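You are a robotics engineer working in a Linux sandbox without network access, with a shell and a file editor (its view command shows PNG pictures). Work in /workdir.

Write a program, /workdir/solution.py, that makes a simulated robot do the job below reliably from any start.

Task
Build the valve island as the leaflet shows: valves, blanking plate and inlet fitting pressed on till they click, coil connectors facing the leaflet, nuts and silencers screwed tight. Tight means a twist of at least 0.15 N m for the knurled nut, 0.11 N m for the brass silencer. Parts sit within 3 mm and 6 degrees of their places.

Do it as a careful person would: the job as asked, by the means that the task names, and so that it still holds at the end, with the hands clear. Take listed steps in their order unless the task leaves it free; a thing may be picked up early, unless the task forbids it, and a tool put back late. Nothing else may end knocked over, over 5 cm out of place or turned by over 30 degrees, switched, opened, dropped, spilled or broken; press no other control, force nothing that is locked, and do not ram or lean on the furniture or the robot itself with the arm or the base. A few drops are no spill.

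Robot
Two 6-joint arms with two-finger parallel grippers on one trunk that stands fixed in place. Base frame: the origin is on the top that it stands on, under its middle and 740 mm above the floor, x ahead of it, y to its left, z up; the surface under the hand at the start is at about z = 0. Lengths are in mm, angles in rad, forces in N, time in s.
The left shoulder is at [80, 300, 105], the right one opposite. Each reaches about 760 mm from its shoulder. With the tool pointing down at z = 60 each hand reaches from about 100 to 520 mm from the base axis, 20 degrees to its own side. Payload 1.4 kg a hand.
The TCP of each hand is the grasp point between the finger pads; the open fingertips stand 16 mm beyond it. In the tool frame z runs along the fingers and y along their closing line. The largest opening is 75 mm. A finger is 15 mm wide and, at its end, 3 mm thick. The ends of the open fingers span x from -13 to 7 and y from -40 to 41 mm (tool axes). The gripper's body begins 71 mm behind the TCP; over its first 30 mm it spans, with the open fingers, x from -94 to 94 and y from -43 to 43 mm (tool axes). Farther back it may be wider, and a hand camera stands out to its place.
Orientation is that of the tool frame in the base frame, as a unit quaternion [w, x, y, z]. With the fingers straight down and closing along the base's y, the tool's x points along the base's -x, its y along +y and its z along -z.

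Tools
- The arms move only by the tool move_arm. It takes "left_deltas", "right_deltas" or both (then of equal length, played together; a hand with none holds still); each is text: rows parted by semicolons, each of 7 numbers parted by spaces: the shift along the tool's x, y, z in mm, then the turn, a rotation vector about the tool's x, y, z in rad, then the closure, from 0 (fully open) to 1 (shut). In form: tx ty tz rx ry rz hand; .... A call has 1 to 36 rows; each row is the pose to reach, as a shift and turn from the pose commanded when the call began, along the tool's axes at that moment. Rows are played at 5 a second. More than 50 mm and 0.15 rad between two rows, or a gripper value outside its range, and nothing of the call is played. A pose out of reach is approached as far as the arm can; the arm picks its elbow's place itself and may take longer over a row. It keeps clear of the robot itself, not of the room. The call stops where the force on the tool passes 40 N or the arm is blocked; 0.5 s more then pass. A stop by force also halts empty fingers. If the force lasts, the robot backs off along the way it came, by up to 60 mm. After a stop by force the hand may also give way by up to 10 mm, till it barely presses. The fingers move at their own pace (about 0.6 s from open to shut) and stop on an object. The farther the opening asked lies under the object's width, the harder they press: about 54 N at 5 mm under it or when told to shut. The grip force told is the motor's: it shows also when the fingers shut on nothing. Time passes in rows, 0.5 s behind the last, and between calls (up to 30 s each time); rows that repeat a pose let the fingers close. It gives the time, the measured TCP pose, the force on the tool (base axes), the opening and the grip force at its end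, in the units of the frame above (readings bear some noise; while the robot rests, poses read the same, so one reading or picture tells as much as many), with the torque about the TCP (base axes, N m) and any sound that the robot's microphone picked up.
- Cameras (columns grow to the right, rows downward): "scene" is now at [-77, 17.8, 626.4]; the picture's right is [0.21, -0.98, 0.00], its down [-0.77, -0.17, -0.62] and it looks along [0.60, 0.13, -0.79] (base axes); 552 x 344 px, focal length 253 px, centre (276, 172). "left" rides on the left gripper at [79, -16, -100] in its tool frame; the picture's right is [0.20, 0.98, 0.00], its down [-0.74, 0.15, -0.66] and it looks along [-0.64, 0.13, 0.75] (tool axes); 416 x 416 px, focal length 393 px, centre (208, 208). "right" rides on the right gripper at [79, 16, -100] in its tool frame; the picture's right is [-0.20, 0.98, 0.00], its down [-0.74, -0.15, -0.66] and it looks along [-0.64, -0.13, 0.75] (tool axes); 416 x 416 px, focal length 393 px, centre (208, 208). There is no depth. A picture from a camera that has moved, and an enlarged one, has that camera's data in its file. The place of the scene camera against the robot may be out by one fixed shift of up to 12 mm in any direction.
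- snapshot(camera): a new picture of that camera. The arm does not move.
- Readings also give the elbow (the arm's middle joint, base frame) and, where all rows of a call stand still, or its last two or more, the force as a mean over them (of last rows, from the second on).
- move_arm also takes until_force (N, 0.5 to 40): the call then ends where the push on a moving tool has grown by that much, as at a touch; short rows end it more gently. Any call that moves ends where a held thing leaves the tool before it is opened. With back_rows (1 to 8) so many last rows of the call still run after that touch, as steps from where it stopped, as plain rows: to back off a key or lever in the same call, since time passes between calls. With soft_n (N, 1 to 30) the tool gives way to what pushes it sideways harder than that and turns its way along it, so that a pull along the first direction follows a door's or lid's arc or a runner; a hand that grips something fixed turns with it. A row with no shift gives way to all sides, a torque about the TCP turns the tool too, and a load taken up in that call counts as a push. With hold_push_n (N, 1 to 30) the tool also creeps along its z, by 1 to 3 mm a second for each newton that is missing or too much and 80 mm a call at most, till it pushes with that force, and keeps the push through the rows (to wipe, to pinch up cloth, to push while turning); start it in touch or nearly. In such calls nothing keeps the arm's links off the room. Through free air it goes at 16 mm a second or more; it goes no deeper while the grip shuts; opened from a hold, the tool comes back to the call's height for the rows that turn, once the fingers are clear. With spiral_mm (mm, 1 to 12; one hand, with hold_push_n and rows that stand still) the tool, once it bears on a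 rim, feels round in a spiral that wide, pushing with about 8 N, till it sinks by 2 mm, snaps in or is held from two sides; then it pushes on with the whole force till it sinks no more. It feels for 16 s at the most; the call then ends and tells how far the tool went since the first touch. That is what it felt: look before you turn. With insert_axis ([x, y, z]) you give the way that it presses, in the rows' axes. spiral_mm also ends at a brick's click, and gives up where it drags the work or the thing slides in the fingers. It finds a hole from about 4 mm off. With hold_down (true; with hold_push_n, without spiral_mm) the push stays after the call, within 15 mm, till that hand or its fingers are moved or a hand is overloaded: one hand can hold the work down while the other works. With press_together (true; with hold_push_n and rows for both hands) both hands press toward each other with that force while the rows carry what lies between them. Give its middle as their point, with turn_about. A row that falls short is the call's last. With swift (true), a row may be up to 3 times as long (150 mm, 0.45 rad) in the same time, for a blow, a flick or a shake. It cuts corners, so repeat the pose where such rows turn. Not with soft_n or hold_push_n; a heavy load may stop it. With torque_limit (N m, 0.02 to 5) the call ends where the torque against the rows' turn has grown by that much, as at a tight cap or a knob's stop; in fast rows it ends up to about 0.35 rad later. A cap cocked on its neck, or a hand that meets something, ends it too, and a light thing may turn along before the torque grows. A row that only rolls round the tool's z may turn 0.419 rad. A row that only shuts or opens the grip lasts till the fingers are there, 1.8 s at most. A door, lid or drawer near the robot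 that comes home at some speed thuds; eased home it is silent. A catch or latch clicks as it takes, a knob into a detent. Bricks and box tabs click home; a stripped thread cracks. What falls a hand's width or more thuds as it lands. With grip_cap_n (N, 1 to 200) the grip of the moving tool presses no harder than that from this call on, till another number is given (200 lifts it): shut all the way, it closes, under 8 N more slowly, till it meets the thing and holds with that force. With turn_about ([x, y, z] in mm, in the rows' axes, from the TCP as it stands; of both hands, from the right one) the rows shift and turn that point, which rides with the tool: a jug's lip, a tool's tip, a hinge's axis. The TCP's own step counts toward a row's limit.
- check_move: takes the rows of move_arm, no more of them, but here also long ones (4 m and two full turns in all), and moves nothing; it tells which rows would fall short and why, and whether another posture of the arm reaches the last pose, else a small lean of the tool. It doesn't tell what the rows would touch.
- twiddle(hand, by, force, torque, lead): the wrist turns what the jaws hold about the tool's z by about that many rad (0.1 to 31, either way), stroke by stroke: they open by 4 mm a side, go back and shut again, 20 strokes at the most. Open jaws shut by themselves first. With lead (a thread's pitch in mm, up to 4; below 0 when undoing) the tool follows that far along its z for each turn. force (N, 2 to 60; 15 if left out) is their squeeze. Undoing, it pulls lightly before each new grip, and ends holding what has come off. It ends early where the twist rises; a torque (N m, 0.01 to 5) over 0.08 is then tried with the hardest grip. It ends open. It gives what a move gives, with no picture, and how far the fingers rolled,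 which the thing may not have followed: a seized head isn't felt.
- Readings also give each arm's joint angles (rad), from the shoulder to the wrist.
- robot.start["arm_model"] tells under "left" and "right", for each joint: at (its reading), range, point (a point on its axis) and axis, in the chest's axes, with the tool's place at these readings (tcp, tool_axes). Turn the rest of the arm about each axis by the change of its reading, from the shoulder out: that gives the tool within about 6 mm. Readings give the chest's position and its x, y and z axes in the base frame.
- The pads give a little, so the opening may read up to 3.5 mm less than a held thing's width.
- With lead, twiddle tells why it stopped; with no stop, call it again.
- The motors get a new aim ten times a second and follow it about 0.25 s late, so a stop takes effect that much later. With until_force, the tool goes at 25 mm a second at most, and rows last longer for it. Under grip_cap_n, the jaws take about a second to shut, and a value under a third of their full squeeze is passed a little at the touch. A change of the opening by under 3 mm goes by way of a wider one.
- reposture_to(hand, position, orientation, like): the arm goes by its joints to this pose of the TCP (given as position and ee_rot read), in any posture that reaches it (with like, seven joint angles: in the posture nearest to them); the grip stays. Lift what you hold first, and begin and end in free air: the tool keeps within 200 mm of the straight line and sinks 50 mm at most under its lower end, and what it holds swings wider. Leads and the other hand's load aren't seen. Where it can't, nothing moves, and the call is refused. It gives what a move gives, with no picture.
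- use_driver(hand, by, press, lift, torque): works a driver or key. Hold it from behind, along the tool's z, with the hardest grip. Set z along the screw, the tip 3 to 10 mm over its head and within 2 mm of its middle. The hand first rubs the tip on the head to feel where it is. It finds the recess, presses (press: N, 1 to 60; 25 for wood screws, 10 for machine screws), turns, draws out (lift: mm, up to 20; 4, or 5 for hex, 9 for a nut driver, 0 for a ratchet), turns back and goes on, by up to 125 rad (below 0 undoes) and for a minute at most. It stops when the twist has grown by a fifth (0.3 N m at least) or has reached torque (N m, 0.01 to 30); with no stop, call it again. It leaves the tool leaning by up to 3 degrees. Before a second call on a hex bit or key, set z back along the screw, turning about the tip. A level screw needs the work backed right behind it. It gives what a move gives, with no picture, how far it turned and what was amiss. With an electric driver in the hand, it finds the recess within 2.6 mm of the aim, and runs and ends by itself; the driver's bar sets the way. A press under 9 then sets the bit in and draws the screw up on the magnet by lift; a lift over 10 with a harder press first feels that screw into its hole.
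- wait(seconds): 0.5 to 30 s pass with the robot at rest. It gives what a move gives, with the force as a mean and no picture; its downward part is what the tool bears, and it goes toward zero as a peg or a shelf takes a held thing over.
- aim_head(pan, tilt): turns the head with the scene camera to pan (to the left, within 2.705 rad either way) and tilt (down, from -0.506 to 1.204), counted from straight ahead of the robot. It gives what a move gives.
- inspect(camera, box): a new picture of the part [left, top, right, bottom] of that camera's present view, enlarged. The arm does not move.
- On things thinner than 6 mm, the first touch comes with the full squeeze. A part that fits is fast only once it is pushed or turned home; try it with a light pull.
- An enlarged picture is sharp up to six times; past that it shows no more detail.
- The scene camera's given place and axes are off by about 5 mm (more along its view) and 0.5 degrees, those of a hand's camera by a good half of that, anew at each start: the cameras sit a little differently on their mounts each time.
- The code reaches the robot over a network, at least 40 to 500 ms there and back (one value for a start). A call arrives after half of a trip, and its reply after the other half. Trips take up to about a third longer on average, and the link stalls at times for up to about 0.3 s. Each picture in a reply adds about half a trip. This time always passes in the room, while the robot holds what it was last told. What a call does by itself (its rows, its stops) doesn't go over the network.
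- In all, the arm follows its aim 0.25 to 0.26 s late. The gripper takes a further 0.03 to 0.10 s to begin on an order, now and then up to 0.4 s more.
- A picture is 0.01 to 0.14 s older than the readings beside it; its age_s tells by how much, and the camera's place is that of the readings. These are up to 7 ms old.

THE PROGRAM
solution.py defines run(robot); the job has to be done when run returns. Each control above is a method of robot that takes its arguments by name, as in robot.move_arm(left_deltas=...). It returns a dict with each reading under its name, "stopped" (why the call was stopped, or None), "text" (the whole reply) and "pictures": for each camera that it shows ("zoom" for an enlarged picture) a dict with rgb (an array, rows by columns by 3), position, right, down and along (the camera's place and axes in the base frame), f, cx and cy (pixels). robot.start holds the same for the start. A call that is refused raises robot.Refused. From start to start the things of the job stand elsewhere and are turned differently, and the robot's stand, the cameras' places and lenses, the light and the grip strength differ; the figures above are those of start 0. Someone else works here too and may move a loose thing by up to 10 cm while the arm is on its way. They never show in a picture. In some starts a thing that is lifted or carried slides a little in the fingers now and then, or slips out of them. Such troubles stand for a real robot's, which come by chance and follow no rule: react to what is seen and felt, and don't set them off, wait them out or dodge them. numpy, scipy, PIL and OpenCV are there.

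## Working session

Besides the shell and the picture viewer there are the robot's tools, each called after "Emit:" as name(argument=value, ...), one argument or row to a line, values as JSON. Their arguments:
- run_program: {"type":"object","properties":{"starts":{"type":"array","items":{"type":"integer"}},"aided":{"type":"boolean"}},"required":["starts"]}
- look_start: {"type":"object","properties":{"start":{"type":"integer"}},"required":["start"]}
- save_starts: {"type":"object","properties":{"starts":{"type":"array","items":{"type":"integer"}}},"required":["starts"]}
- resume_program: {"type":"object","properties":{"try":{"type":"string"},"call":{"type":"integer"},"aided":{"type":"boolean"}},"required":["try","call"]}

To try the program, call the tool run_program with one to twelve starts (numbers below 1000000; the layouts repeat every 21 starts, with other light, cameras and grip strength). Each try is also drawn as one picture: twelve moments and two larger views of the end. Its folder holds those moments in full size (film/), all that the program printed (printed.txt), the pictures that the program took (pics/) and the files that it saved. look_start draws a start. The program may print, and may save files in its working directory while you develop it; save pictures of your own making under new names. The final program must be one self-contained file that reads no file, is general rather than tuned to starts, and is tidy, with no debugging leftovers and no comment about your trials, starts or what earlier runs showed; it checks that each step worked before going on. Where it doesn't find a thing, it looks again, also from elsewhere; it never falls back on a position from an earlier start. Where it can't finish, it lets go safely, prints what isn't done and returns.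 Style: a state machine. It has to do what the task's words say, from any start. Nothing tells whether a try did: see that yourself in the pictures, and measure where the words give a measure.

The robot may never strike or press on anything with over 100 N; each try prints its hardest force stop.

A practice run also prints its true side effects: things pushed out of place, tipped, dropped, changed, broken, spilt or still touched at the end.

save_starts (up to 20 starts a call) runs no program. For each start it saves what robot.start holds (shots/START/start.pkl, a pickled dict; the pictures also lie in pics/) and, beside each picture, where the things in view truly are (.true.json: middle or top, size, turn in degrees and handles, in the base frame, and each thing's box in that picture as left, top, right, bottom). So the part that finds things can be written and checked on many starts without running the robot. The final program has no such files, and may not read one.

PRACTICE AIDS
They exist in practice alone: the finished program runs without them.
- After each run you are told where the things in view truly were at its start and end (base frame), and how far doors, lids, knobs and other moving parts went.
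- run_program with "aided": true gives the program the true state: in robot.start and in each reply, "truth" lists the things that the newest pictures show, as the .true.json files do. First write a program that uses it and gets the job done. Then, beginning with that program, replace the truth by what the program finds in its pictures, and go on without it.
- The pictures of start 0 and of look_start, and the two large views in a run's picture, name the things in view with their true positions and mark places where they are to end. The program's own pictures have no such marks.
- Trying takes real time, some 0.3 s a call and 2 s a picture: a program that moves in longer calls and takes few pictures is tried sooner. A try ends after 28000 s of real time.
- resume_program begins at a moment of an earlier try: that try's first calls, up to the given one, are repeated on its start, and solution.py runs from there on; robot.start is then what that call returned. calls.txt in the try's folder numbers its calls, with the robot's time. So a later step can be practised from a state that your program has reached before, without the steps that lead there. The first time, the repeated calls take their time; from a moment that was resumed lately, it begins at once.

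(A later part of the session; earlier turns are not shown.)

View /workdir/tmp/a.png

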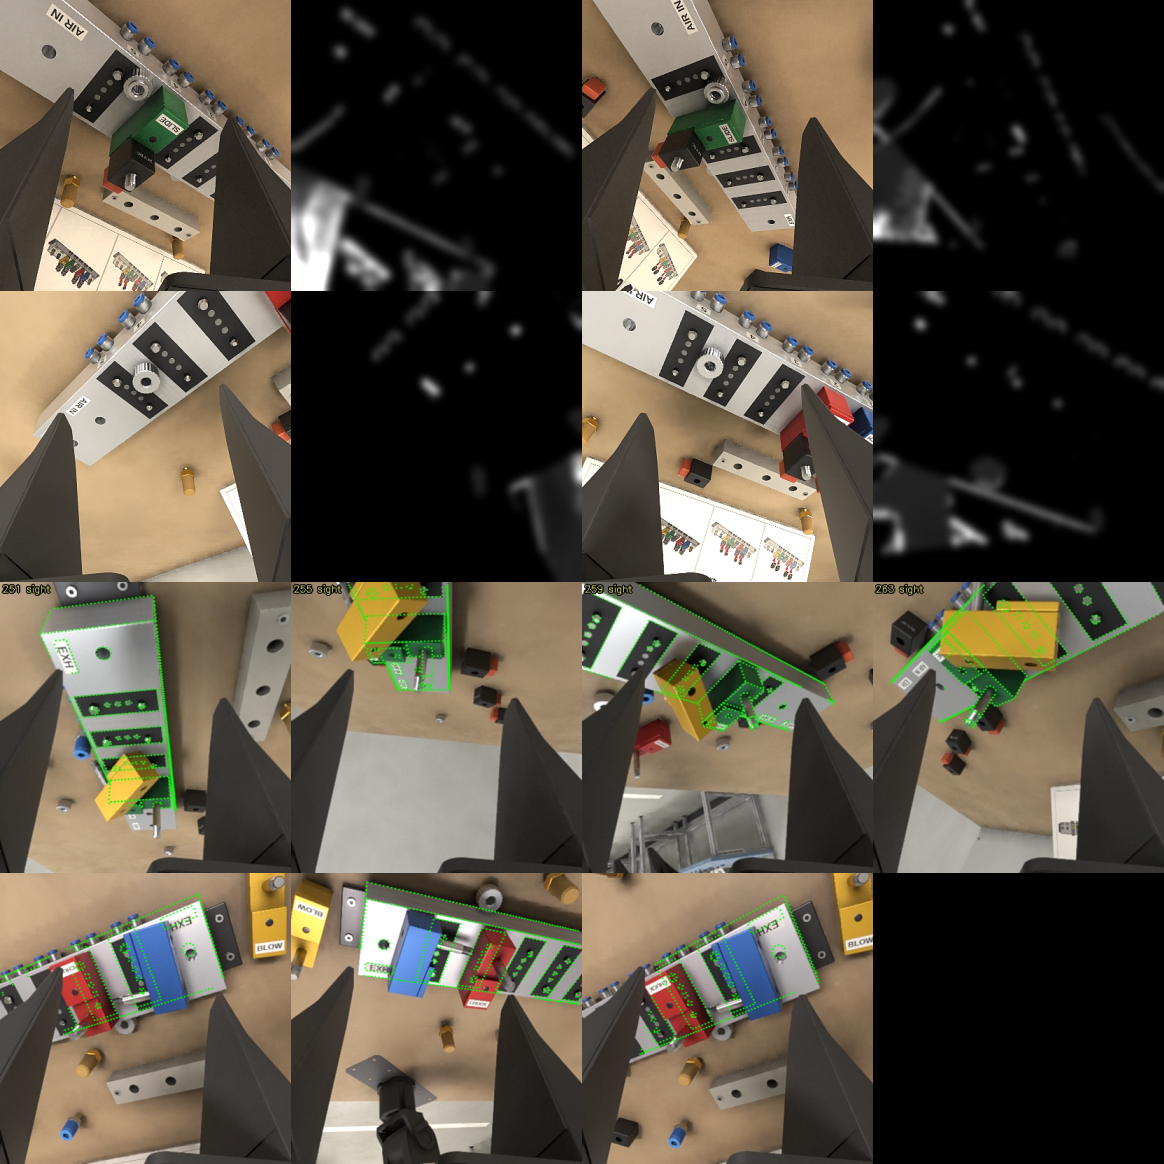

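```bash
cd /workdir && wc -l src/*.py && cat src/h_world.py
```

```text
   120 src/a_geom.py
   149 src/b_shapes.py
   108 src/c_parts.py
   212 src/d_fit.py
   392 src/e_arm.py
   127 src/f_see.py
   301 src/g_parts.py
   214 src/h_world.py
   405 src/i_plan.py
   272 src/j_skills.py
   554 src/k_job.py
  2854 total
# ----------------------------------------------------------------------------------------------------------
# What is known of the workplace
# ----------------------------------------------------------------------------------------------------------

# How high over its place a part first meets the pins, the hole or the stem, and from how far aside these catch it.
MEETS_AT = {"silencer": 9.0, "fitting": 13.0, "coil": 38.0, "nut": 10.0}
CATCHES_FROM = {"coil": 1.8, "nut": 2.4}

# Tightening the nut drags a coil clockwise, so it is put on turned a little the other way.
COIL_LEAD = 1 * DEG

# The forces, in N, with which a part is pushed home, one after the other; a valve may be a tight fit.
PUSHES = {"coil": (3,), "fitting": (3, 5, 7, 10, 14), "plate": (4, 7, 10, 15, 20),
          **dict.fromkeys(VALVE_COLOURS, (5, 9, 14, 19, 24, 29))}

# Of those that are screwed: the thread's length and pitch, how high up the fingertips take them, and N m for tight.
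Thread = collections.namedtuple("Thread", "length pitch grip_height tight")
THREADS = {"silencer": Thread(5.0, 1.67, 20.0, 0.11), "nut": Thread(8.0, 1.25, 4.5, 0.15)}

CELL, BENCH_FRONT, BENCH_END = 10.0, -350.0, 680.0
CELLS_X, CELLS_Y = np.arange(-700, 701, CELL), np.arange(-400, 401, CELL)


class Slot:
    """A place on the island, in the manifold's frame, and the leaflet's step in which it is filled."""

    def __init__(self, step, kind, x, y, z, under=None):
        self.step, self.kind, self.shape, self.under = step, kind, SHAPES[kind], under
        self.seat = pose(rz(COIL_LEAD * (kind == "coil")), (x, y, z))
        self.meets_at, self.catch, self.thread = MEETS_AT.get(kind, 7.2), CATCHES_FROM.get(kind, 1.2), THREADS.get(kind)
        self.rests_at = self.thread.length if self.thread else 0.0
        self.clicks, self.pushes = not self.thread and kind != "coil", PUSHES.get(kind, ())
        self.filled = self.fast = self.done = self.snapped = False
        self.standing, self.or_else, self.mendings = self.rests_at, [], 0

    def __str__(self):
        name = self.kind + " valve" * (self.kind in VALVE_COLOURS)
        return f"{name} on the {self.under}" if self.under else name


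def island_slots(order):
    slots = [Slot(2, "silencer", x, 0, DECK - 9) for x in EXHAUSTS] + [Slot(3, "fitting", INLET, 0, DECK - 14)]
    for x, kind in zip(STATIONS, order):
        slots.append(Slot(3 if kind == "plate" else 4, kind, x, 0, DECK))
        if kind != "plate":
            slots.append(Slot(5, "coil", x, STEM_Y - COIL_HOLE_Y, DECK + 28, slots[-1]))
            slots.append(Slot(6, "nut", x, STEM_Y, DECK + 56, slots[-1]))
    return sorted(slots, key=lambda s: s.step)


class World:
    """Things are (shape, pose, how far in mm the pose may be off). Parts of the kinds `astray` may lie anywhere."""

    def __init__(self, arms):
        self.arms, self.M = arms, None
        self.fixtures, self.slots, self.loose = [], [], []
        self.not_found, self.failed_poses, self.barred_poses = [], [], {arm.side: [] for arm in arms}
        self.astray = set()

        # For each cell of the table: whether it was ever seen bare, and how likely a missing part is there.
        self.bare = np.zeros((len(CELLS_Y), len(CELLS_X)), bool)
        self.likely = np.ones(self.bare.shape, np.float32)

    def fixed_things(self, but=()):
        things = self.fixtures + [(s.shape, self.M @ s.seat, 4) for s in self.slots if s.filled and s not in but]
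        for arm in self.arms:
            if arm not in but:
                things += [(shape, T, 10) for shape, T in [(FOOT, shift(*arm.foot)), *arm.body(arm.q, arm.width)]]
        return things + [(POLE, self.arms[0].stand, 12)]

    def obstacles(self, *but):
        """All things but these arms, parts and slots."""
        return self.fixed_things(but) + [(p.shape, p.T, 3) for p in self.loose if p not in but] + [(BACK_BOARD, self.M, 8)]

    def in_the_way_of(self, arm, *but):
        """The obstacles that an arm will have once the other one is parked."""
        other = next(a for a in self.arms if a is not arm)
        parked = [(FOOT, shift(*other.foot)), *other.body(other.home, other.width)]
        return self.obstacles(*but, *self.arms) + [(shape, T, 10) for shape, T in parked]

    def island(self):
        """The manifold with the parts on it that can sit in one way only, and the other parts on it."""
        exact = [s for s in self.slots if s.done and s.clicks and s.kind not in ROUND]
        solids = [solid.moved(s.seat) for s in exact for solid in s.shape.solids]
        marks = [(apply(s.seat, ring), colour) for s in exact for ring, colour in s.shape.marks]
        others = [(s.shape, self.M @ s.seat, 1.5) for s in self.slots if s.filled and s not in exact]
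        return Shape(MANIFOLD.solids + solids, MANIFOLD.marks + marks), others

    def heed_clicks(self, arm, in_hand=None):
        """Takes in which catches have taken hold or let go, going by where the hand was."""
        while arm.clicks:
            point, sound = arm.clicks.pop(0)
            slots = [s for s in self.slots if s.clicks and (s.filled or s is in_hand)]
            slots.sort(key=lambda s: abs(apply(inv(self.M @ s.seat), point)[0]))
            if sound == "pop":
                self.suspect(slots)
            elif slots:
                slots[0].fast, slots[0].snapped, slots[0].or_else = True, True, []

    @staticmethod
    def suspect(slots):
        """One of these has let go. The first is pressed anew, and only if that stays silent the next."""
        slots = [s for s in slots if s.fast]
        if slots:
            slots[0].fast, slots[0].done, slots[0].or_else = False, False, slots[1:]

    def left_over(self, kind):
        return COUNTS[kind] - sum(s.filled and s.kind == kind for s in self.slots)

    def missing(self):
        """The kinds of which fewer loose parts are known than there must be."""
        return [k for k in SHAPES if sum(p.kind == k and p.quality > CERTAIN for p in self.loose) < self.left_over(k)]

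    def notice(self, viewer, picture, centre, span, in_doubt=None):
        """Takes in what a picture shows of the table within a square round the centre, and gives the parts there.

        in_doubt: a part that is to be forgotten unless it is found anew.
        """
        def in_view(part):
            inside = np.abs((part.middle - centre) @ self.M[:3, :2]).max() < span
            return inside and picture.shows(picture.project(apply(part.T, part.shape.rim))).mean() > 0.7

        known = self.fixed_things([viewer]) + [(OUTLETS, self.M, 2)] + (viewer.covers(2) if viewer in self.arms else [])
        evidence = Evidence(picture, viewer.table, centre, known)
        pixels = plane_pixels(evidence.picture, self.M, CELLS_X, CELLS_Y)
        shown, covered = evidence.picture.shows(pixels), sample(np.float32(evidence.covered), pixels) > 0.3
        like_table = sample(evidence.table, pixels) > 0.7
        self.bare |= shown & like_table & ~covered
        self.likely[shown] *= np.where(like_table, 0.3 * covered, 3 - 2 * covered)[shown]
        self.loose = [p for p in self.loose if not (in_view(p) and evidence.denies(p.shape, p.T))]
        kinds, expected = filter(self.left_over, SHAPES), filter(in_view, self.loose)
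        found = list(filter(in_view, find_parts(evidence, kinds, centre, 1.4 * span, expected)))
        self.loose = [p for p in self.loose if p is not in_doubt]
        for part in found:
            rivals = [p for p in self.loose if p.overlaps(part)]
            if all(part.merit > p.merit * (0.5 if p.kind == part.kind else 1) for p in rivals):
                self.loose = [p for p in self.loose if p not in rivals] + [part]
                for same in (p for p in rivals if p.kind == part.kind and apart(p.T, part.T) < 8):
                    part.checked, part.spaced = same.checked, same.spaced
        return [p for p in found if p in self.loose]

    def forget_surplus(self):
        """Keeps as many of each kind as there must be; what a close look did not find before counts less."""
        ranked = sorted(self.loose, key=lambda p: -p.quality / (1 + sum(map(p.overlaps, self.not_found))))
        self.loose = [p for kind in SHAPES for p in [p for p in ranked if p.kind == kind][:self.left_over(kind)]]

    def notice_stray(self, viewer, pictures, centre, kind):
        """Takes in a part that pictures from several sides show on or against other things; True if they do."""
        fixed = self.fixtures + [(OUTLETS, self.M, 2)] + [(FOOT, shift(*arm.foot), 2) for arm in self.arms]
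        fixed += [(s.shape, self.M @ s.seat, 2) for s in self.slots if s.filled]
        fixed += [(p.shape, p.T, 2) for p in self.loose if p.quality > (PLAIN if p.kind == kind else CERTAIN)]
        part = find_stray([Novelty(p, viewer.table, centre, fixed + p.covers) for p in pictures], kind, centre, fixed)
        trace("stray", kind, part and (part.quality, part.middle, math.acos(part.T[2, 2]) / DEG))
        show("stray", pictures, [(part.shape, part.T)] if part else [], (kind, centre, fixed, viewer.table))
        if part is None or part.quality < STRAY_FOUND:
            return False
        self.loose = [p for p in self.loose if p.kind != kind or p.quality > PLAIN or norm(p.middle - centre) > 150]
        for slot in self.slots:
            x, y, z = (inv(self.M @ slot.seat) @ part.T)[:3, 3]
            if slot.kind == kind and slot.thread and upright(part.T) and math.hypot(x, y) < 4 and z < slot.meets_at:
                slot.filled = True
                return True
        part.checked = part.spaced = part.stray = True
        self.loose.append(part)
        return True

    def cells(self):
        return apply(self.M, np.dstack(np.meshgrid(CELLS_X, CELLS_Y, 0)))

    def cleared_under(self, grid, things):
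        for shape, T, *_ in things:
            fill(grid, (apply(inv(self.M) @ T, shape.corners)[:, :2] - [CELLS_X[0], CELLS_Y[0]]) / CELL, 0)
        return grid

    def hiding_place(self, near):
        """Where a missing part most likely lies, rather near a point than far from it."""
        aloft, points = bool(self.astray & set(self.missing())), self.cells()
        taken = [(p.shape, p.T) for p in self.loose] + [t for t in self.fixtures if t[0] is EASEL or not aloft]
        likely = self.cleared_under(cv2.erode(self.likely.clip(0, 3), np.ones((2, 2))), taken)
        likely *= np.min([norm(points - arm.foot) for arm in self.arms], 0) < 790
        likely *= (CELLS_Y[:, None] > BENCH_FRONT) & (np.abs(CELLS_X) < BENCH_END) & (norm(points) > 60)
        worth = cv2.GaussianBlur(likely, (0, 0), 4) ** 0.5 / (1 + (norm(points - near) / 300) ** 2)
        place = points.reshape(-1, 3)[worth.argmax()]
        return place + self.ground(place) * UP

    def ground(self, place):
        """About how high a thing comes to lie that falls there."""
        return DECK * (MANIFOLD.distance(apply(inv(self.M), [place * [1, 1, 0]]))[0] < 30)

    def looked_at(self, place):
        around = norm((self.cells() - place)[..., :2]) < 85
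        self.likely[around] = 0.01 * self.likely[around].clip(0, 1)

    def cluttered(self, place):
        """Whether there is anything near a place that a part could lie on or lean against."""
        things = self.fixtures + [(p.shape, p.T) for p in self.loose] + [(FOOT, shift(*arm.foot)) for arm in self.arms]
        return any(shape.distance(apply(inv(T), [place]))[0] < 90 for shape, T, *_ in things)

    def free_spots(self, part):
        """A few places on the bare table where this part could be set down, within easy reach of one arm or both."""
        free = self.cleared_under(cv2.morphologyEx(np.uint8(self.bare), cv2.MORPH_CLOSE, disc(2)),
                                  self.obstacles(part, *self.arms) + [(FOOT, shift(*arm.foot)) for arm in self.arms])
        room = CELL * cv2.distanceTransform(np.pad(free, 1), cv2.DIST_L2, 5)[1:-1, 1:-1].ravel()
        points = self.cells().reshape(-1, 3)
        near, far = (norm(points - arm.foot) for arm in self.arms)
        worth = 3 * np.minimum(room, part.shape.radius + 45) - 0.1 * norm(points - part.middle)
        worth[(room < part.shape.radius + 12) | (norm(points - POLE.centre * [1, 1, 0]) < 230)] = -np.inf
        spots = []
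        for strain in (np.abs(near - 300), np.maximum(near, far), np.abs(near - 420), np.abs(near - 340)):
            best = np.argmax(worth - 0.6 * strain)
            if np.isfinite(worth[best]):
                spots.append(points[best])
                worth[norm(points - points[best]) < 60] = -np.inf
        return spots
```

```bash
cd /workdir && cat src/k_job.py
```

```text
# ----------------------------------------------------------------------------------------------------------
# The job
# ----------------------------------------------------------------------------------------------------------

State = enum.Enum("State", "FIND_MANIFOLD READ_LEAFLET SURVEY CALIBRATE CHOOSE SEARCH PEER EXAMINE FETCH PUSH "
                           "SET_DOWN INSERT SEAT VERIFY PRESS ALIGN SCREW RECOVER FINISH")

# So many states may pass without one more part done; trouble counts as several.
PATIENCE, TROUBLE_COSTS = 160, 7


class Job:
    """Each state is the method of its name, and gives the next state. Trouble in any of them leads to RECOVER."""

    def __init__(self, robot):
        self.robot, self.head = robot, Head(robot)
        self.world = World([Arm(robot, side) for side in ("left", "right")])
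        self.worker = Worker(self.world.arms[0], self.world)
        self.slot = self.part = self.move = self.pushed = None
        self.searches, self.peers_left, self.most_done, self.patience = 0, 0, 0, PATIENCE

    @property
    def arm(self):
        return self.worker.arm

    def run(self, state=State.FIND_MANIFOLD):
        while state:
            checkpoint(self, state)
            try:
                state = getattr(self, state.name.lower())()
                self.patience -= 1
            except (Trouble, self.robot.Refused) as trouble:
                trace("TROUBLE", trouble)
                state = State.RECOVER
                self.patience -= TROUBLE_COSTS
            done = sum(slot.done for slot in self.world.slots)
            if done > self.most_done:
                self.most_done, self.patience = done, PATIENCE
            if state and self.patience <= -4 * TROUBLE_COSTS * bool(self.arm.load):
                state = State.FINISH

    # Keeping the arms out of the way

    def park(self, arm, posture=None):
        goal = arm.home if posture is None else posture
        if np.abs(arm.q - goal).max() > 5 * DEG:
            Worker(arm, self.world).travel(goal)

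    def employ(self, arm):
        """Parks the other arm. True if this one is ready for work, False if it has yet to be calibrated."""
        if arm is not self.arm:
            self.park(self.arm)
            self.worker = Worker(arm, self.world)
        return arm.calibrated

    # Getting to know the workplace

    def find_manifold(self):
        world, head = self.world, self.head
        pictures = itertools.chain([head.whole], (head.face(np.array([350, y, 0])) for y in (0, 250, -250)))
        rough = next((T for T in map(spot_manifold, pictures) if T is not None), None)
        if rough is not None:
            world.arms.sort(key=lambda arm: norm(arm.foot - rough[:3, 3]))
            world.arms[0].home = world.arms[0].swung_out
        for arm in world.arms:
            arm.anchor()
            arm.play([np.r_[arm.q[0], arm.home[1:]], arm.home])
        if rough is None:
            raise Trouble("no manifold in sight")
        self.worker = Worker(world.arms[0], world)
        head.face(rough[:3, 3])
        picture = head.picture(apply(rough, MANIFOLD.corners), 40)
        M = fit_manifold(picture, rough)
        if M is None:
            raise Trouble("the manifold can't be made out")
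        head.table, head.correction = table_colour(picture, M), shift(z=-M[2, 3])
        world.M = pose(rz(yaw_of(M)), M[:3, 3] * [1, 1, 0])
        world.fixtures = [(MANIFOLD, world.M, 4), (MANIFOLD_BASE, world.M, 4)]
        rack = find_rack(head.picture(apply(world.M, rectangle(-200, 200, 70, 170, 20)), 30), world.M)
        if rack is not None:
            world.fixtures.append((RACK, rack, 4))
        return State.READ_LEAFLET

    def read_leaflet(self):
        world = self.world
        for posture, margin in ((self.arm.swung_out, 50), (self.arm.swung_out, 120), (self.arm.drawn_in, 80)):
            self.park(self.arm, posture)
            picture = self.head.picture(apply(world.M, box(-250, 250, 220, 400, 0, 265).corners[[0, 1, 6, 7]]), margin)
            sheet = find_leaflet(picture, world.M)
            order = sheet is not None and read_order(self.head.picture(apply(sheet, [147, 65, 0]), 70), sheet)
            trace("leaflet", sheet is not None, order)
            if order:
                world.fixtures.append((EASEL, pose(rz(yaw_of(sheet)), sheet[:3, 3] * [1, 1, 0]), 8))
                world.slots = island_slots(order)
                return State.SURVEY
        raise Trouble("the leaflet can't be read")

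    def scan_table(self, near, enough):
        """Goes with the head camera over what it has not seen of the table, from a point outward, till enough() holds."""
        world = self.world
        tiles = [apply(world.M, rectangle(x - 100, x + 100, y - 100, y + 100, 20))
                 for x in range(-600, 601, 200) for y in (-200, 0, 200)]
        for tile in sorted(tiles, key=lambda t: norm(t.mean(0) - near)):
            if not enough() and (world.likely[norm(world.cells() - tile.mean(0)) < 130] > 0.5).sum() > 2:
                world.notice(self.head, self.head.picture(tile, 45), tile.mean(0), 112)

    def survey(self):
        self.scan_table(apply(self.world.M, [-2000, 0, 0]), lambda: False)
        self.world.forget_surplus()
        return State.CALIBRATE

    def calibrate(self):
        """Has the hand look at the manifold from several postures; this also shows what lies behind it."""
        world, worker, arm = self.world, self.worker, self.arm
        worker.set_opening(FULL_OPENING)
        views = [(apply(world.M, [x, 20, DECK]), roll * DEG) for x, roll in ((-130, 0), (130, 0), (0, 50), (0, -50))]
        for posture in (arm.q, arm.home, arm.drawn_in):
            if arm.mount_support < 0.72:
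                self.park(arm, posture)
                arm.find_fingers()
                trace("fingers", d6(offset(arm.mount, arm.told_mount)))
        for target, roll in sorted(views[:2], key=lambda view: norm(view[0] - arm.foot)) + views[2:]:
            worker.travel(plan_view(world, arm, target, roll=roll))
            worker.sight(20 if arm.sightings else 32)
            if arm.sightings and world.missing():
                world.notice(arm, arm.picture(), target, 110)
        arm.calibrated = len(arm.sightings) >= 3
        trace("errors", arm.errors[:6] / DEG, arm.errors[6:9], arm.errors[9:] / DEG)
        if not arm.calibrated:
            raise Trouble(f"the {arm.side} hand doesn't find the manifold")
        return State.PEER if self.searches else State.SEARCH

    def last_seen(self):
        return self.world.M[:3, 3] if self.part is None else self.part.middle

    def search(self):
        """Looks for missing parts with the head, the arm out of the way now here and now there."""
        world, main = self.world, self.world.arms[0]
        if self.searches:
            world.likely[:] = 1
        self.employ(main)
        for posture in (main.swung_out, main.drawn_in)[not self.searches:]:
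            if world.missing():
                self.park(main, posture)
                self.scan_table(self.last_seen(), lambda: not world.missing())
        self.searches, self.peers_left = self.searches + 1, 20 if self.searches else 10
        return State.PEER

    def peer(self):
        """Looks for missing parts with a hand, at one of the places that the head could not see."""
        world = self.world
        if not world.missing():
            return State.CHOOSE
        if not self.peers_left:
            if self.slot and not any(p.kind == self.slot.kind for p in world.loose):
                self.patience -= 4 * TROUBLE_COSTS
                raise Trouble(f"no {self.slot.kind} is to be found")
            return State.CHOOSE
        point = world.hiding_place(self.last_seen())
        trace("peer", world.missing(), point, apply(inv(world.M), point))
        if not self.employ(self.arm_for(point)):
            return State.CALIBRATE
        self.peers_left -= 1
        world.looked_at(point)
        viewer, picture = self.view_of(point)
        world.notice(viewer, picture, point, 110)
        show("peer", picture, [(p.shape, p.T) for p in world.loose])
        lost = world.astray & set(world.missing())
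        if lost and viewer is self.arm and world.cluttered(point):
            self.worker.look_round(point, lost)
        return State.PEER

    # Deciding

    def choose(self):
        """Picks the next part of the leaflet's present step, nearest first, and the way to handle it."""
        world = self.world
        world.heed_clicks(self.arm)
        world.forget_surplus()
        waiting = [s for s in world.slots if not s.done]
        if not waiting:
            return State.FINISH
        self.slot, self.pushed = min(waiting, key=lambda s: (s.step, not s.filled)), None
        if self.slot.filled:
            return State.VERIFY
        pairs = [(p, s) for p in world.loose for s in waiting if p.kind == s.kind and not s.filled]
        pairs.sort(key=lambda pair: norm(pair[0].middle - world.arms[0].foot))
        due = [(p, s) for p, s in pairs if s.step == self.slot.step]
        if not due:
            return State.SEARCH
        in_the_way = [(p, s) for p, s in pairs if any(0 < norm(p.middle - other.middle) < 120 for other, _ in due)]
        choices = itertools.chain((self.bring_out(p, s) for p, s in pairs if not p.spaced),
                                  (self.take_on(p, s, aside=False) for p, s in due),
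                                  (self.push_on(p) for p in dict(due)),
                                  (self.take_on(p, s, aside=True) for p, s in dict(in_the_way).items()))
        state = next(filter(None, choices), None)
        if state is None:
            due[0][0].checked = False
            raise Trouble(f"the {due[0][0].kind} can't be got at")
        return state

    def bring_out(self, part, slot):
        """The state that begins to bring a part into the open while it can still be got at; None if there is no need."""
        world = self.world
        coming = [(s.shape, world.M @ s.seat, 4) for s in world.slots
                  if not s.filled and s.step <= slot.step and s is not slot]
        move = plan_move(world, part, slot, True, coming)
        state = None
        if move is None or move.play < 2.8:
            trace("hemmed in", part.kind, part.middle)
            state = self.take_on(part, slot, slot.step > self.slot.step, 2.8 if move else 0) or self.push_on(part)
        part.spaced = state is None
        return state

    def take_on(self, part, slot, aside, play=0):
        """The state that begins to move this part, or None if it can't be gripped with so much play."""
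        self.part = part
        if not part.checked:
            return State.EXAMINE
        self.move = plan_move(self.world, part, slot, aside)
        if self.move is None or self.move.play < play:
            return None
        self.slot = slot
        return State.FETCH if self.employ(self.move.arm) else State.CALIBRATE

    def push_on(self, part):
        """The state that begins to push or rake this part to where it can be gripped, or None."""
        world = self.world
        arms = sorted(world.arms, key=lambda a: abs(norm(part.middle - a.foot) - 380))
        for arm in arms:
            if plan_push(arm, part, world.in_the_way_of(arm, part)):
                self.pushed = part
                return State.PUSH if self.employ(arm) else State.CALIBRATE
        arm = arms[0]
        raking = norm(part.middle - arm.foot) > 600 and plan_rake(world, arm, part)
        if not raking:
            return None
        (self.part, self.move), self.pushed = raking, part
        if not self.part.checked:
            return State.EXAMINE
        return State.FETCH if self.employ(arm) else State.CALIBRATE

    def arm_for(self, point):
        """The arm that is best placed to look at a point."""
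        return min(self.world.arms, key=lambda a: abs(norm(point - a.foot) - 330) - 150 * (a is self.arm))

    def view_of(self, point, part=None):
        """The hand, or where that can't see the point the head, and its picture of the point."""
        try:
            self.worker.face(point, part=part)
            return self.arm, self.arm.picture()
        except Trouble:
            self.park(self.arm, self.arm.drawn_in if abs(bearing(self.arm, point)) > 1 else None)
            return self.head, self.head.picture(point, 130)

    def examine(self):
        """Looks at the part from close by, which tells how it lies and whether it is still there."""
        world, part = self.world, self.part
        if not self.employ(self.arm_for(part.middle)):
            return State.CALIBRATE
        viewer, picture = self.view_of(part.middle, part)
        found = [p for p in world.notice(viewer, picture, part.middle, 120, part) if p.kind == part.kind]
        show("examine", picture, [(p.shape, p.T) for p in world.loose])
        trace("examine", part.kind, [(p.quality, d6(offset(p.T, part.T))) for p in found])
        for p in found:
            if norm(p.middle - part.middle) < 45:
                p.checked, p.spaced = True, part.spaced
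        if not any(map(part.overlaps, found)):
            world.not_found.append(part)
        unclear = part.kind in world.missing() or any(p.checked and p.quality < PLAIN for p in found)
        if unclear and part.kind in world.astray and viewer is self.arm and world.cluttered(part.middle):
            found += self.worker.look_round(part.middle, [part.kind])
        return State.SEARCH if part.kind in world.missing() and not found else State.CHOOSE

    # Handling a loose part

    def push(self):
        """Pushes or rakes a part over the table, with the closed fingers or with the long part that they hold."""
        world, worker, arm, part = self.world, self.worker, self.arm, self.pushed
        obstacles = world.obstacles(part, arm) + ([(arm.load.shape, self.move.target, 3)] if arm.load else [])

        def plan():
            held = (self.move.width, [(arm.load.shape, arm.load.T)]) if arm.load else ()
            found = plan_push(arm, part, obstacles, *held) or plan_push(arm, part, obstacles, *held, margin=0.0)
            if found is None:
                raise Trouble(f"the {part.kind} can't be pushed")
            return found

        part.checked = False
        if not arm.load:
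            worker.set_opening(0)
        push = plan()
        top = apply(part.T, part.shape.corners)[:, 2].max()
        worker.approach(push.tool, top + 12 - apply(push.tool, push.contact)[2])
        worker.locate(part, 16)
        push = plan()
        trace("push", part.kind, math.acos(-push.tool[2, 2]) / DEG, arm.postures(push.tool)[0] / DEG, push.step, push.riding)
        for over in (16, 4) if push.riding else (16, 0):
            hover = arm.above(push.tool, [over])[0]
            worker.move(arm.line(arm.tool, arm.true_pose(hover), 4))
            arm.settle(arm.true_pose(hover), push.contact, 1.5, 2.5, 3 * DEG)
        if push.riding:
            arm.dip(8, push.contact)
        force, start = 3 * push.riding, arm.tool
        trace("touch", apply(start, push.contact) - apply(push.tool, push.contact))
        worker.move([arm.pushing(q, force, push.contact) for q in [arm.q, *arm.line(start, shift(*push.step) @ start, 5)]])
        trace("pushed along", apply(arm.tool, push.contact) - apply(push.tool, push.contact))
        part.T = shift(*push.step) @ part.T
        worker.rise(top + 15)
        return State.SET_DOWN if arm.load else State.CHOOSE

    def fetch(self):
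        world, worker, arm, part, move = self.world, self.worker, self.arm, self.part, self.move

        def hand():
            return (spun_like(part.T, move.source) if part.kind in ROUND else part.T) @ move.grip

        opening, play = best_opening(arm, hand(), move.width, world.obstacles(part, arm))
        trace("fetch", arm.side, part.kind, "tilt", math.asin(hand()[2, 0]) / DEG, "width", move.width, opening, play, move.final)
        for tool in (hand(), move.target @ move.grip):
            if not worker.may_take(tool):
                world.barred_poses[arm.side].append(tool)
                return State.CHOOSE
        world.failed_poses.append(hand())
        part.checked = False
        worker.set_opening(opening)
        over = max(hand()[2, 3], apply(part.T, part.shape.corners)[:, 2].max()) + 22 - hand()[2, 3]
        worker.approach(hand(), over)
        worker.locate(part, 14)
        for stage in np.arange(min(over, 24), 0, -12 if play > 5 else -6):
            high = arm.true_pose(arm.above(hand(), [stage])[0])
            worker.move(arm.line(arm.tool, high, 6))
            arm.settle(high, TIP, max(0.6, play / 4), 3.0, 2 * DEG)
            if stage == 12:
                worker.locate(part, 4)
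        worker.move(arm.line(arm.tool, shift(z=1) @ hand(), 4))
        arm.settle(hand(), PAD, 1.0, 1.2, 1.2 * DEG)
        trace("at grip", d6(offset(arm.tool, hand())))
        held = inv(arm.tool) @ part.T
        arm.grip([0])
        if abs(arm.width + 0.6 - move.width) > 3.5:
            raise Trouble(f"the fingers did not close on the {part.kind}")
        world.failed_poses.pop()
        world.loose.remove(part)
        planned = inv(hand()) @ part.T
        arm.load = Part(part.kind, nudge(planned, offset(held, planned) * [1, 0, 1, 0, 1, 0]), part.score, part.quality)
        worker.rise(45 if part.stray else 25)
        worker.measure_load()
        return State.PUSH if self.pushed else State.INSERT if move.final else State.SET_DOWN

    def hand_at_target(self):
        """The tool's pose that brings the load, as it now sits in the fingers, to the move's target."""
        held = self.arm.load.T
        return self.move.target @ inv(spun_like(held, inv(self.move.grip)) if self.part.kind in ROUND else held)

    def set_down(self):
        """Puts the load on the table; if it has turned in the fingers, the hand makes up for that as far as it can."""
        world, worker, arm, part = self.world, self.worker, self.arm, self.part
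        planned, level = self.move.target @ self.move.grip, lowest([(part.shape, self.move.target)])

        def hand():
            for share in (1, 0.6, 0.3, 0):
                tool = nudge(planned, share * offset(self.hand_at_target(), planned))
                tool = shift(z=level - lowest([(part.shape, tool @ arm.load.T)])) @ tool
                q, room = arm.postures(shift(z=3) @ tool)
                if room > DEG and off_the_table(tool) and clearance(arm, q, world.obstacles(arm), arm.width + 4, 1) > 0:
                    break
            return tool

        worker.approach(hand(), 14)
        with contextlib.suppress(Trouble):
            worker.measure_load()
        worker.move(arm.line(arm.tool, shift(z=2) @ hand(), 4))
        for _ in range(3):
            before = arm.tool[2, 3]
            arm.dip(5, PAD)
            if before - arm.tool[2, 3] < 2.5:
                break
        T = arm.tool @ arm.load.T
        trace("set down", d6(offset(arm.tool, hand())))
        part.T, part.spaced = shift(z=-lowest([(part.shape, T)])) @ T, True
        worker.let_go(world.obstacles(arm))
        world.loose.append(part)
        return State.EXAMINE

    # Building

    def insert(self):
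        """Carries the part over its place and gets it onto its pins or stem, or into its hole."""
        worker, arm, slot = self.worker, self.arm, self.slot
        if clearance(arm, arm.solve(self.hand_at_target()), self.world.obstacles(arm), arm.width + 3, 1) < 0:
            raise Trouble(f"the {slot} has turned in the fingers")
        worker.approach(self.hand_at_target(), slot.meets_at - slot.rests_at + 12)
        worker.sight(12)
        ahead = unit((arm.tool @ arm.mount)[:3, 2] * [1, 1, 0])
        for along, across in ((0, 0), (-1, 0), (1, 0), (0, 1), (0, -1), (-2, 0), (2, 0)):
            if worker.enter(slot, slot.catch * (along * ahead + across * np.cross(UP, ahead))):
                return State.SEAT
            arm.dip(worker.height_over(slot) - slot.meets_at - 5, arm.load.T[:3, 3])
        raise Trouble(f"the {slot} does not go in")

    def seat(self):
        """Takes the part down to its place and pushes it home, or gives it its first turn."""
        world, worker, arm, slot = self.world, self.worker, self.arm, self.slot
        foot = arm.load.T[:3, 3]
        if slot.thread:
            arm.push(2, foot)
            centre, obstacles = (arm.tool @ arm.load.T)[:3, 3], world.obstacles(arm)
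            tools = [about(rz(-a * DEG), centre) @ arm.tool for a in np.arange(0, 181, 7.5)]
            postures, room = arm.postures(np.array(tools))
            clear = [r > DEG and clearance(arm, q, obstacles, arm.width + 8, 3) >= 2 for q, r in zip(postures, room)]
            tools = tools[:1 + np.cumprod(clear[1:]).sum()]
            worker.stroke(tools, 1.5)
            trace("first stroke", len(tools) * 7.5, worker.height_over(slot))
        elif not slot.fast and not slot.snapped:
            worker.move(arm.line(arm.tool, worker.hand_for(shift(z=-1) @ worker.local @ slot.seat), 3))
            trace("down", d6(offset(arm.tool @ arm.load.T, worker.local @ slot.seat)), arm.clicks)
            worker.bear_down(slot, foot)
            slot.fast |= not slot.clicks
            trace("pushed", d6(offset(arm.tool @ arm.load.T, worker.local @ slot.seat)), arm.clicks)
        worker.let_go(world.obstacles(arm))
        world.heed_clicks(arm, slot)
        slot.filled = True
        if slot.kind == "nut":
            slot.under.done = False
        return State.CHOOSE

    def verify(self):
        """Looks at a part on the island: is it there, and does it have to be pressed, screwed or turned straight?"""
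        world, slot = self.world, self.slot
        miss = self.worker.miss_of(slot)
        felt = slot.fast if slot.thread else slot.snapped or any(s.under is slot and s.filled for s in world.slots)
        if miss is None and not felt:
            slot.filled = slot.fast = False
            self.part = Part(slot.kind, world.M @ slot.seat, 0, 1)
            world.loose.append(self.part)
            raise Trouble(f"the {slot} is not in its place")
        miss = np.zeros(6) if miss is None else miss
        slot.standing = miss[2]
        if slot.fast and slot.mendings < 2 and (slot.standing > 2.5 or slot.kind == "coil" and abs(miss[5]) > 3 * DEG):
            slot.fast, slot.mendings = False, slot.mendings + 1
        if not slot.fast:
            return State.SCREW if slot.thread else State.PRESS if slot.clicks else State.ALIGN
        slot.done = True
        return State.CHOOSE

    def press(self):
        """Presses on top of a part that may not have clicked. One that sits in its place and stays silent is home."""
        world, worker, arm, slot = self.world, self.worker, self.arm, self.slot
        tool, contact, opening = plan_press(world, arm, slot, worker.local @ slot.seat)
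        standing, had_snapped, slot.snapped = np.clip(slot.standing, 0, slot.meets_at), slot.snapped, False
        worker.set_opening(opening)
        worker.approach(tool, standing + 8)
        arm.settle(shift(z=standing + 3) @ tool, contact, 0.8, 1.5, 1.5 * DEG)
        arm.dip(5, contact)
        worker.bear_down(slot, contact)
        trace("pressed", apply(arm.tool, contact) - apply(tool, contact), slot.fast)
        worker.rise(55 if slot.kind in VALVE_COLOURS else 20)
        world.heed_clicks(arm, slot)
        if not slot.snapped and standing < 2.5:
            world.suspect(slot.or_else)
            slot.fast, slot.snapped, slot.or_else = had_snapped, True, []
        return State.VERIFY

    def align(self):
        """Closes the fingers square on a coil that has turned or stuck on its stem, and takes it down."""
        worker, arm, slot = self.worker, self.arm, self.slot
        tool, contact, opening = plan_press(self.world, arm, slot, worker.local @ slot.seat)
        worker.set_opening(opening)
        worker.approach(tool, 48)
        for over in (36, 24, 12, np.clip(slot.standing, 0, 8)):
            hover = arm.true_pose(arm.above(tool, [over])[0])
            worker.move(arm.line(arm.tool, hover, 4))
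            arm.settle(hover, contact, 1.0, 2.5, 1 * DEG)
        arm.grip([0, 0], 15)
        arm.push(3, contact)
        arm.grip([arm.width + 3.5, arm.width + 3.5, opening])
        worker.rise(50)
        slot.fast = True
        return State.CHOOSE

    def screw(self):
        """Turns the part stroke by stroke till it gets stiff, and holds in a fresh grip against the twist asked for."""
        world, worker, arm, slot = self.world, self.worker, self.arm, self.slot
        thread, opening = slot.thread, HOLDS[slot.kind][0][2] + 13
        standing = float(np.clip(slot.standing, 0, thread.length))
        centre = apply(worker.local @ slot.seat, (thread.grip_height + standing) * UP)
        stack = [s for s in world.slots if s.seat[0, 3] == slot.seat[0, 3]]
        tools = plan_strokes(arm, centre, standing, opening, world.obstacles(arm, *stack))
        advance = thread.pitch * (len(tools) - 1) * 7.5 / 360
        trace("strokes", len(tools) * 7.5 - 7.5, math.acos(-tools[0][2, 2]) / DEG)
        worker.set_opening(opening)
        worker.approach(tools[0], 26)
        worker.move(arm.above(tools[0], (20, 15, 10, 5, 1)))
        sunk, stiff = 0.0, []
        for _ in range(int((thread.length + 5) / advance) + 4):
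            arm.settle(shift(z=-sunk) @ tools[0], PAD, 2.5, 2.0, 4 * DEG)
            sink = 0.0 if stiff else min(advance, standing - sunk)
            twist = worker.stroke(shift(z=-sunk) @ tools[:6 if stiff else None], sink,
                                  8 if standing - sunk - sink < 1 else 30)
            trace("stroke", twist, arm.width, d6(offset(arm.tool @ shift(*PAD), shift(z=-sunk - sink) @ tools[-1] @ shift(*PAD))))
            if abs(arm.width + 13 - opening) > 4:
                raise Trouble(f"the fingers did not close on the {slot}")
            sunk, stiff = sunk + sink, stiff + [twist] if twist > STIFF else []
            slot.fast = len(stiff) > 1 and max(stiff) >= thread.tight + (FREE_TWIST if len(stiff) < 3 else 0)
            if slot.fast:
                arm.grip([opening])
                worker.rise(32)
                return State.CHOOSE
            worker.swing_back(shift(z=-sunk) @ tools, opening)
        raise Trouble(f"the {slot} does not get tight")

    # Trouble, and the end

    def recover(self):
        """Takes the hand up and away from whatever went wrong. A load gets one more try, and is then put back."""
        world, worker, arm, move = self.world, self.worker, self.arm, self.move
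        arm.anchor()
        if not world.slots:
            return State.FIND_MANIFOLD
        if arm.load and arm.width > EMPTY:
            move.troubles += 1
            if move.troubles == 2:
                world.failed_poses.append(move.target @ move.grip)
                move.target, move.final = move.source, False
            worker.rise(20)
            return State.INSERT if move.final else State.SET_DOWN
        if self.part:
            world.astray.add(self.part.kind)
        if arm.load:
            T, arm.load = arm.tool @ arm.load.T, None
            self.part.T = shift(z=world.ground(T[:3, 3]) - lowest([(self.part.shape, T)])) @ T
            world.loose.append(self.part)
        if arm.opening == 0 and arm.width > 2:
            arm.grip([arm.width + 10])
        if height(arm, arm.q) < 110:
            worker.rise(min(120 - height(arm, arm.q), 60))
        if not arm.calibrated:
            return State.CALIBRATE
        return State.EXAMINE if self.part in world.loose and not self.part.checked else State.CHOOSE

    def finish(self):
        try:
            if self.arm.load:
                self.worker.let_go(self.world.obstacles(self.arm))
            self.park(self.arm)
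        except (Trouble, self.robot.Refused) as trouble:
            print("The arm could not be parked:", trouble)
        undone = [str(s) for s in self.world.slots if not s.done] if self.world.slots else ["all of it"]
        print("Not done: " + ", ".join(undone) if undone else "The valve island is built.")


def run(robot):
    Job(robot).run()
```

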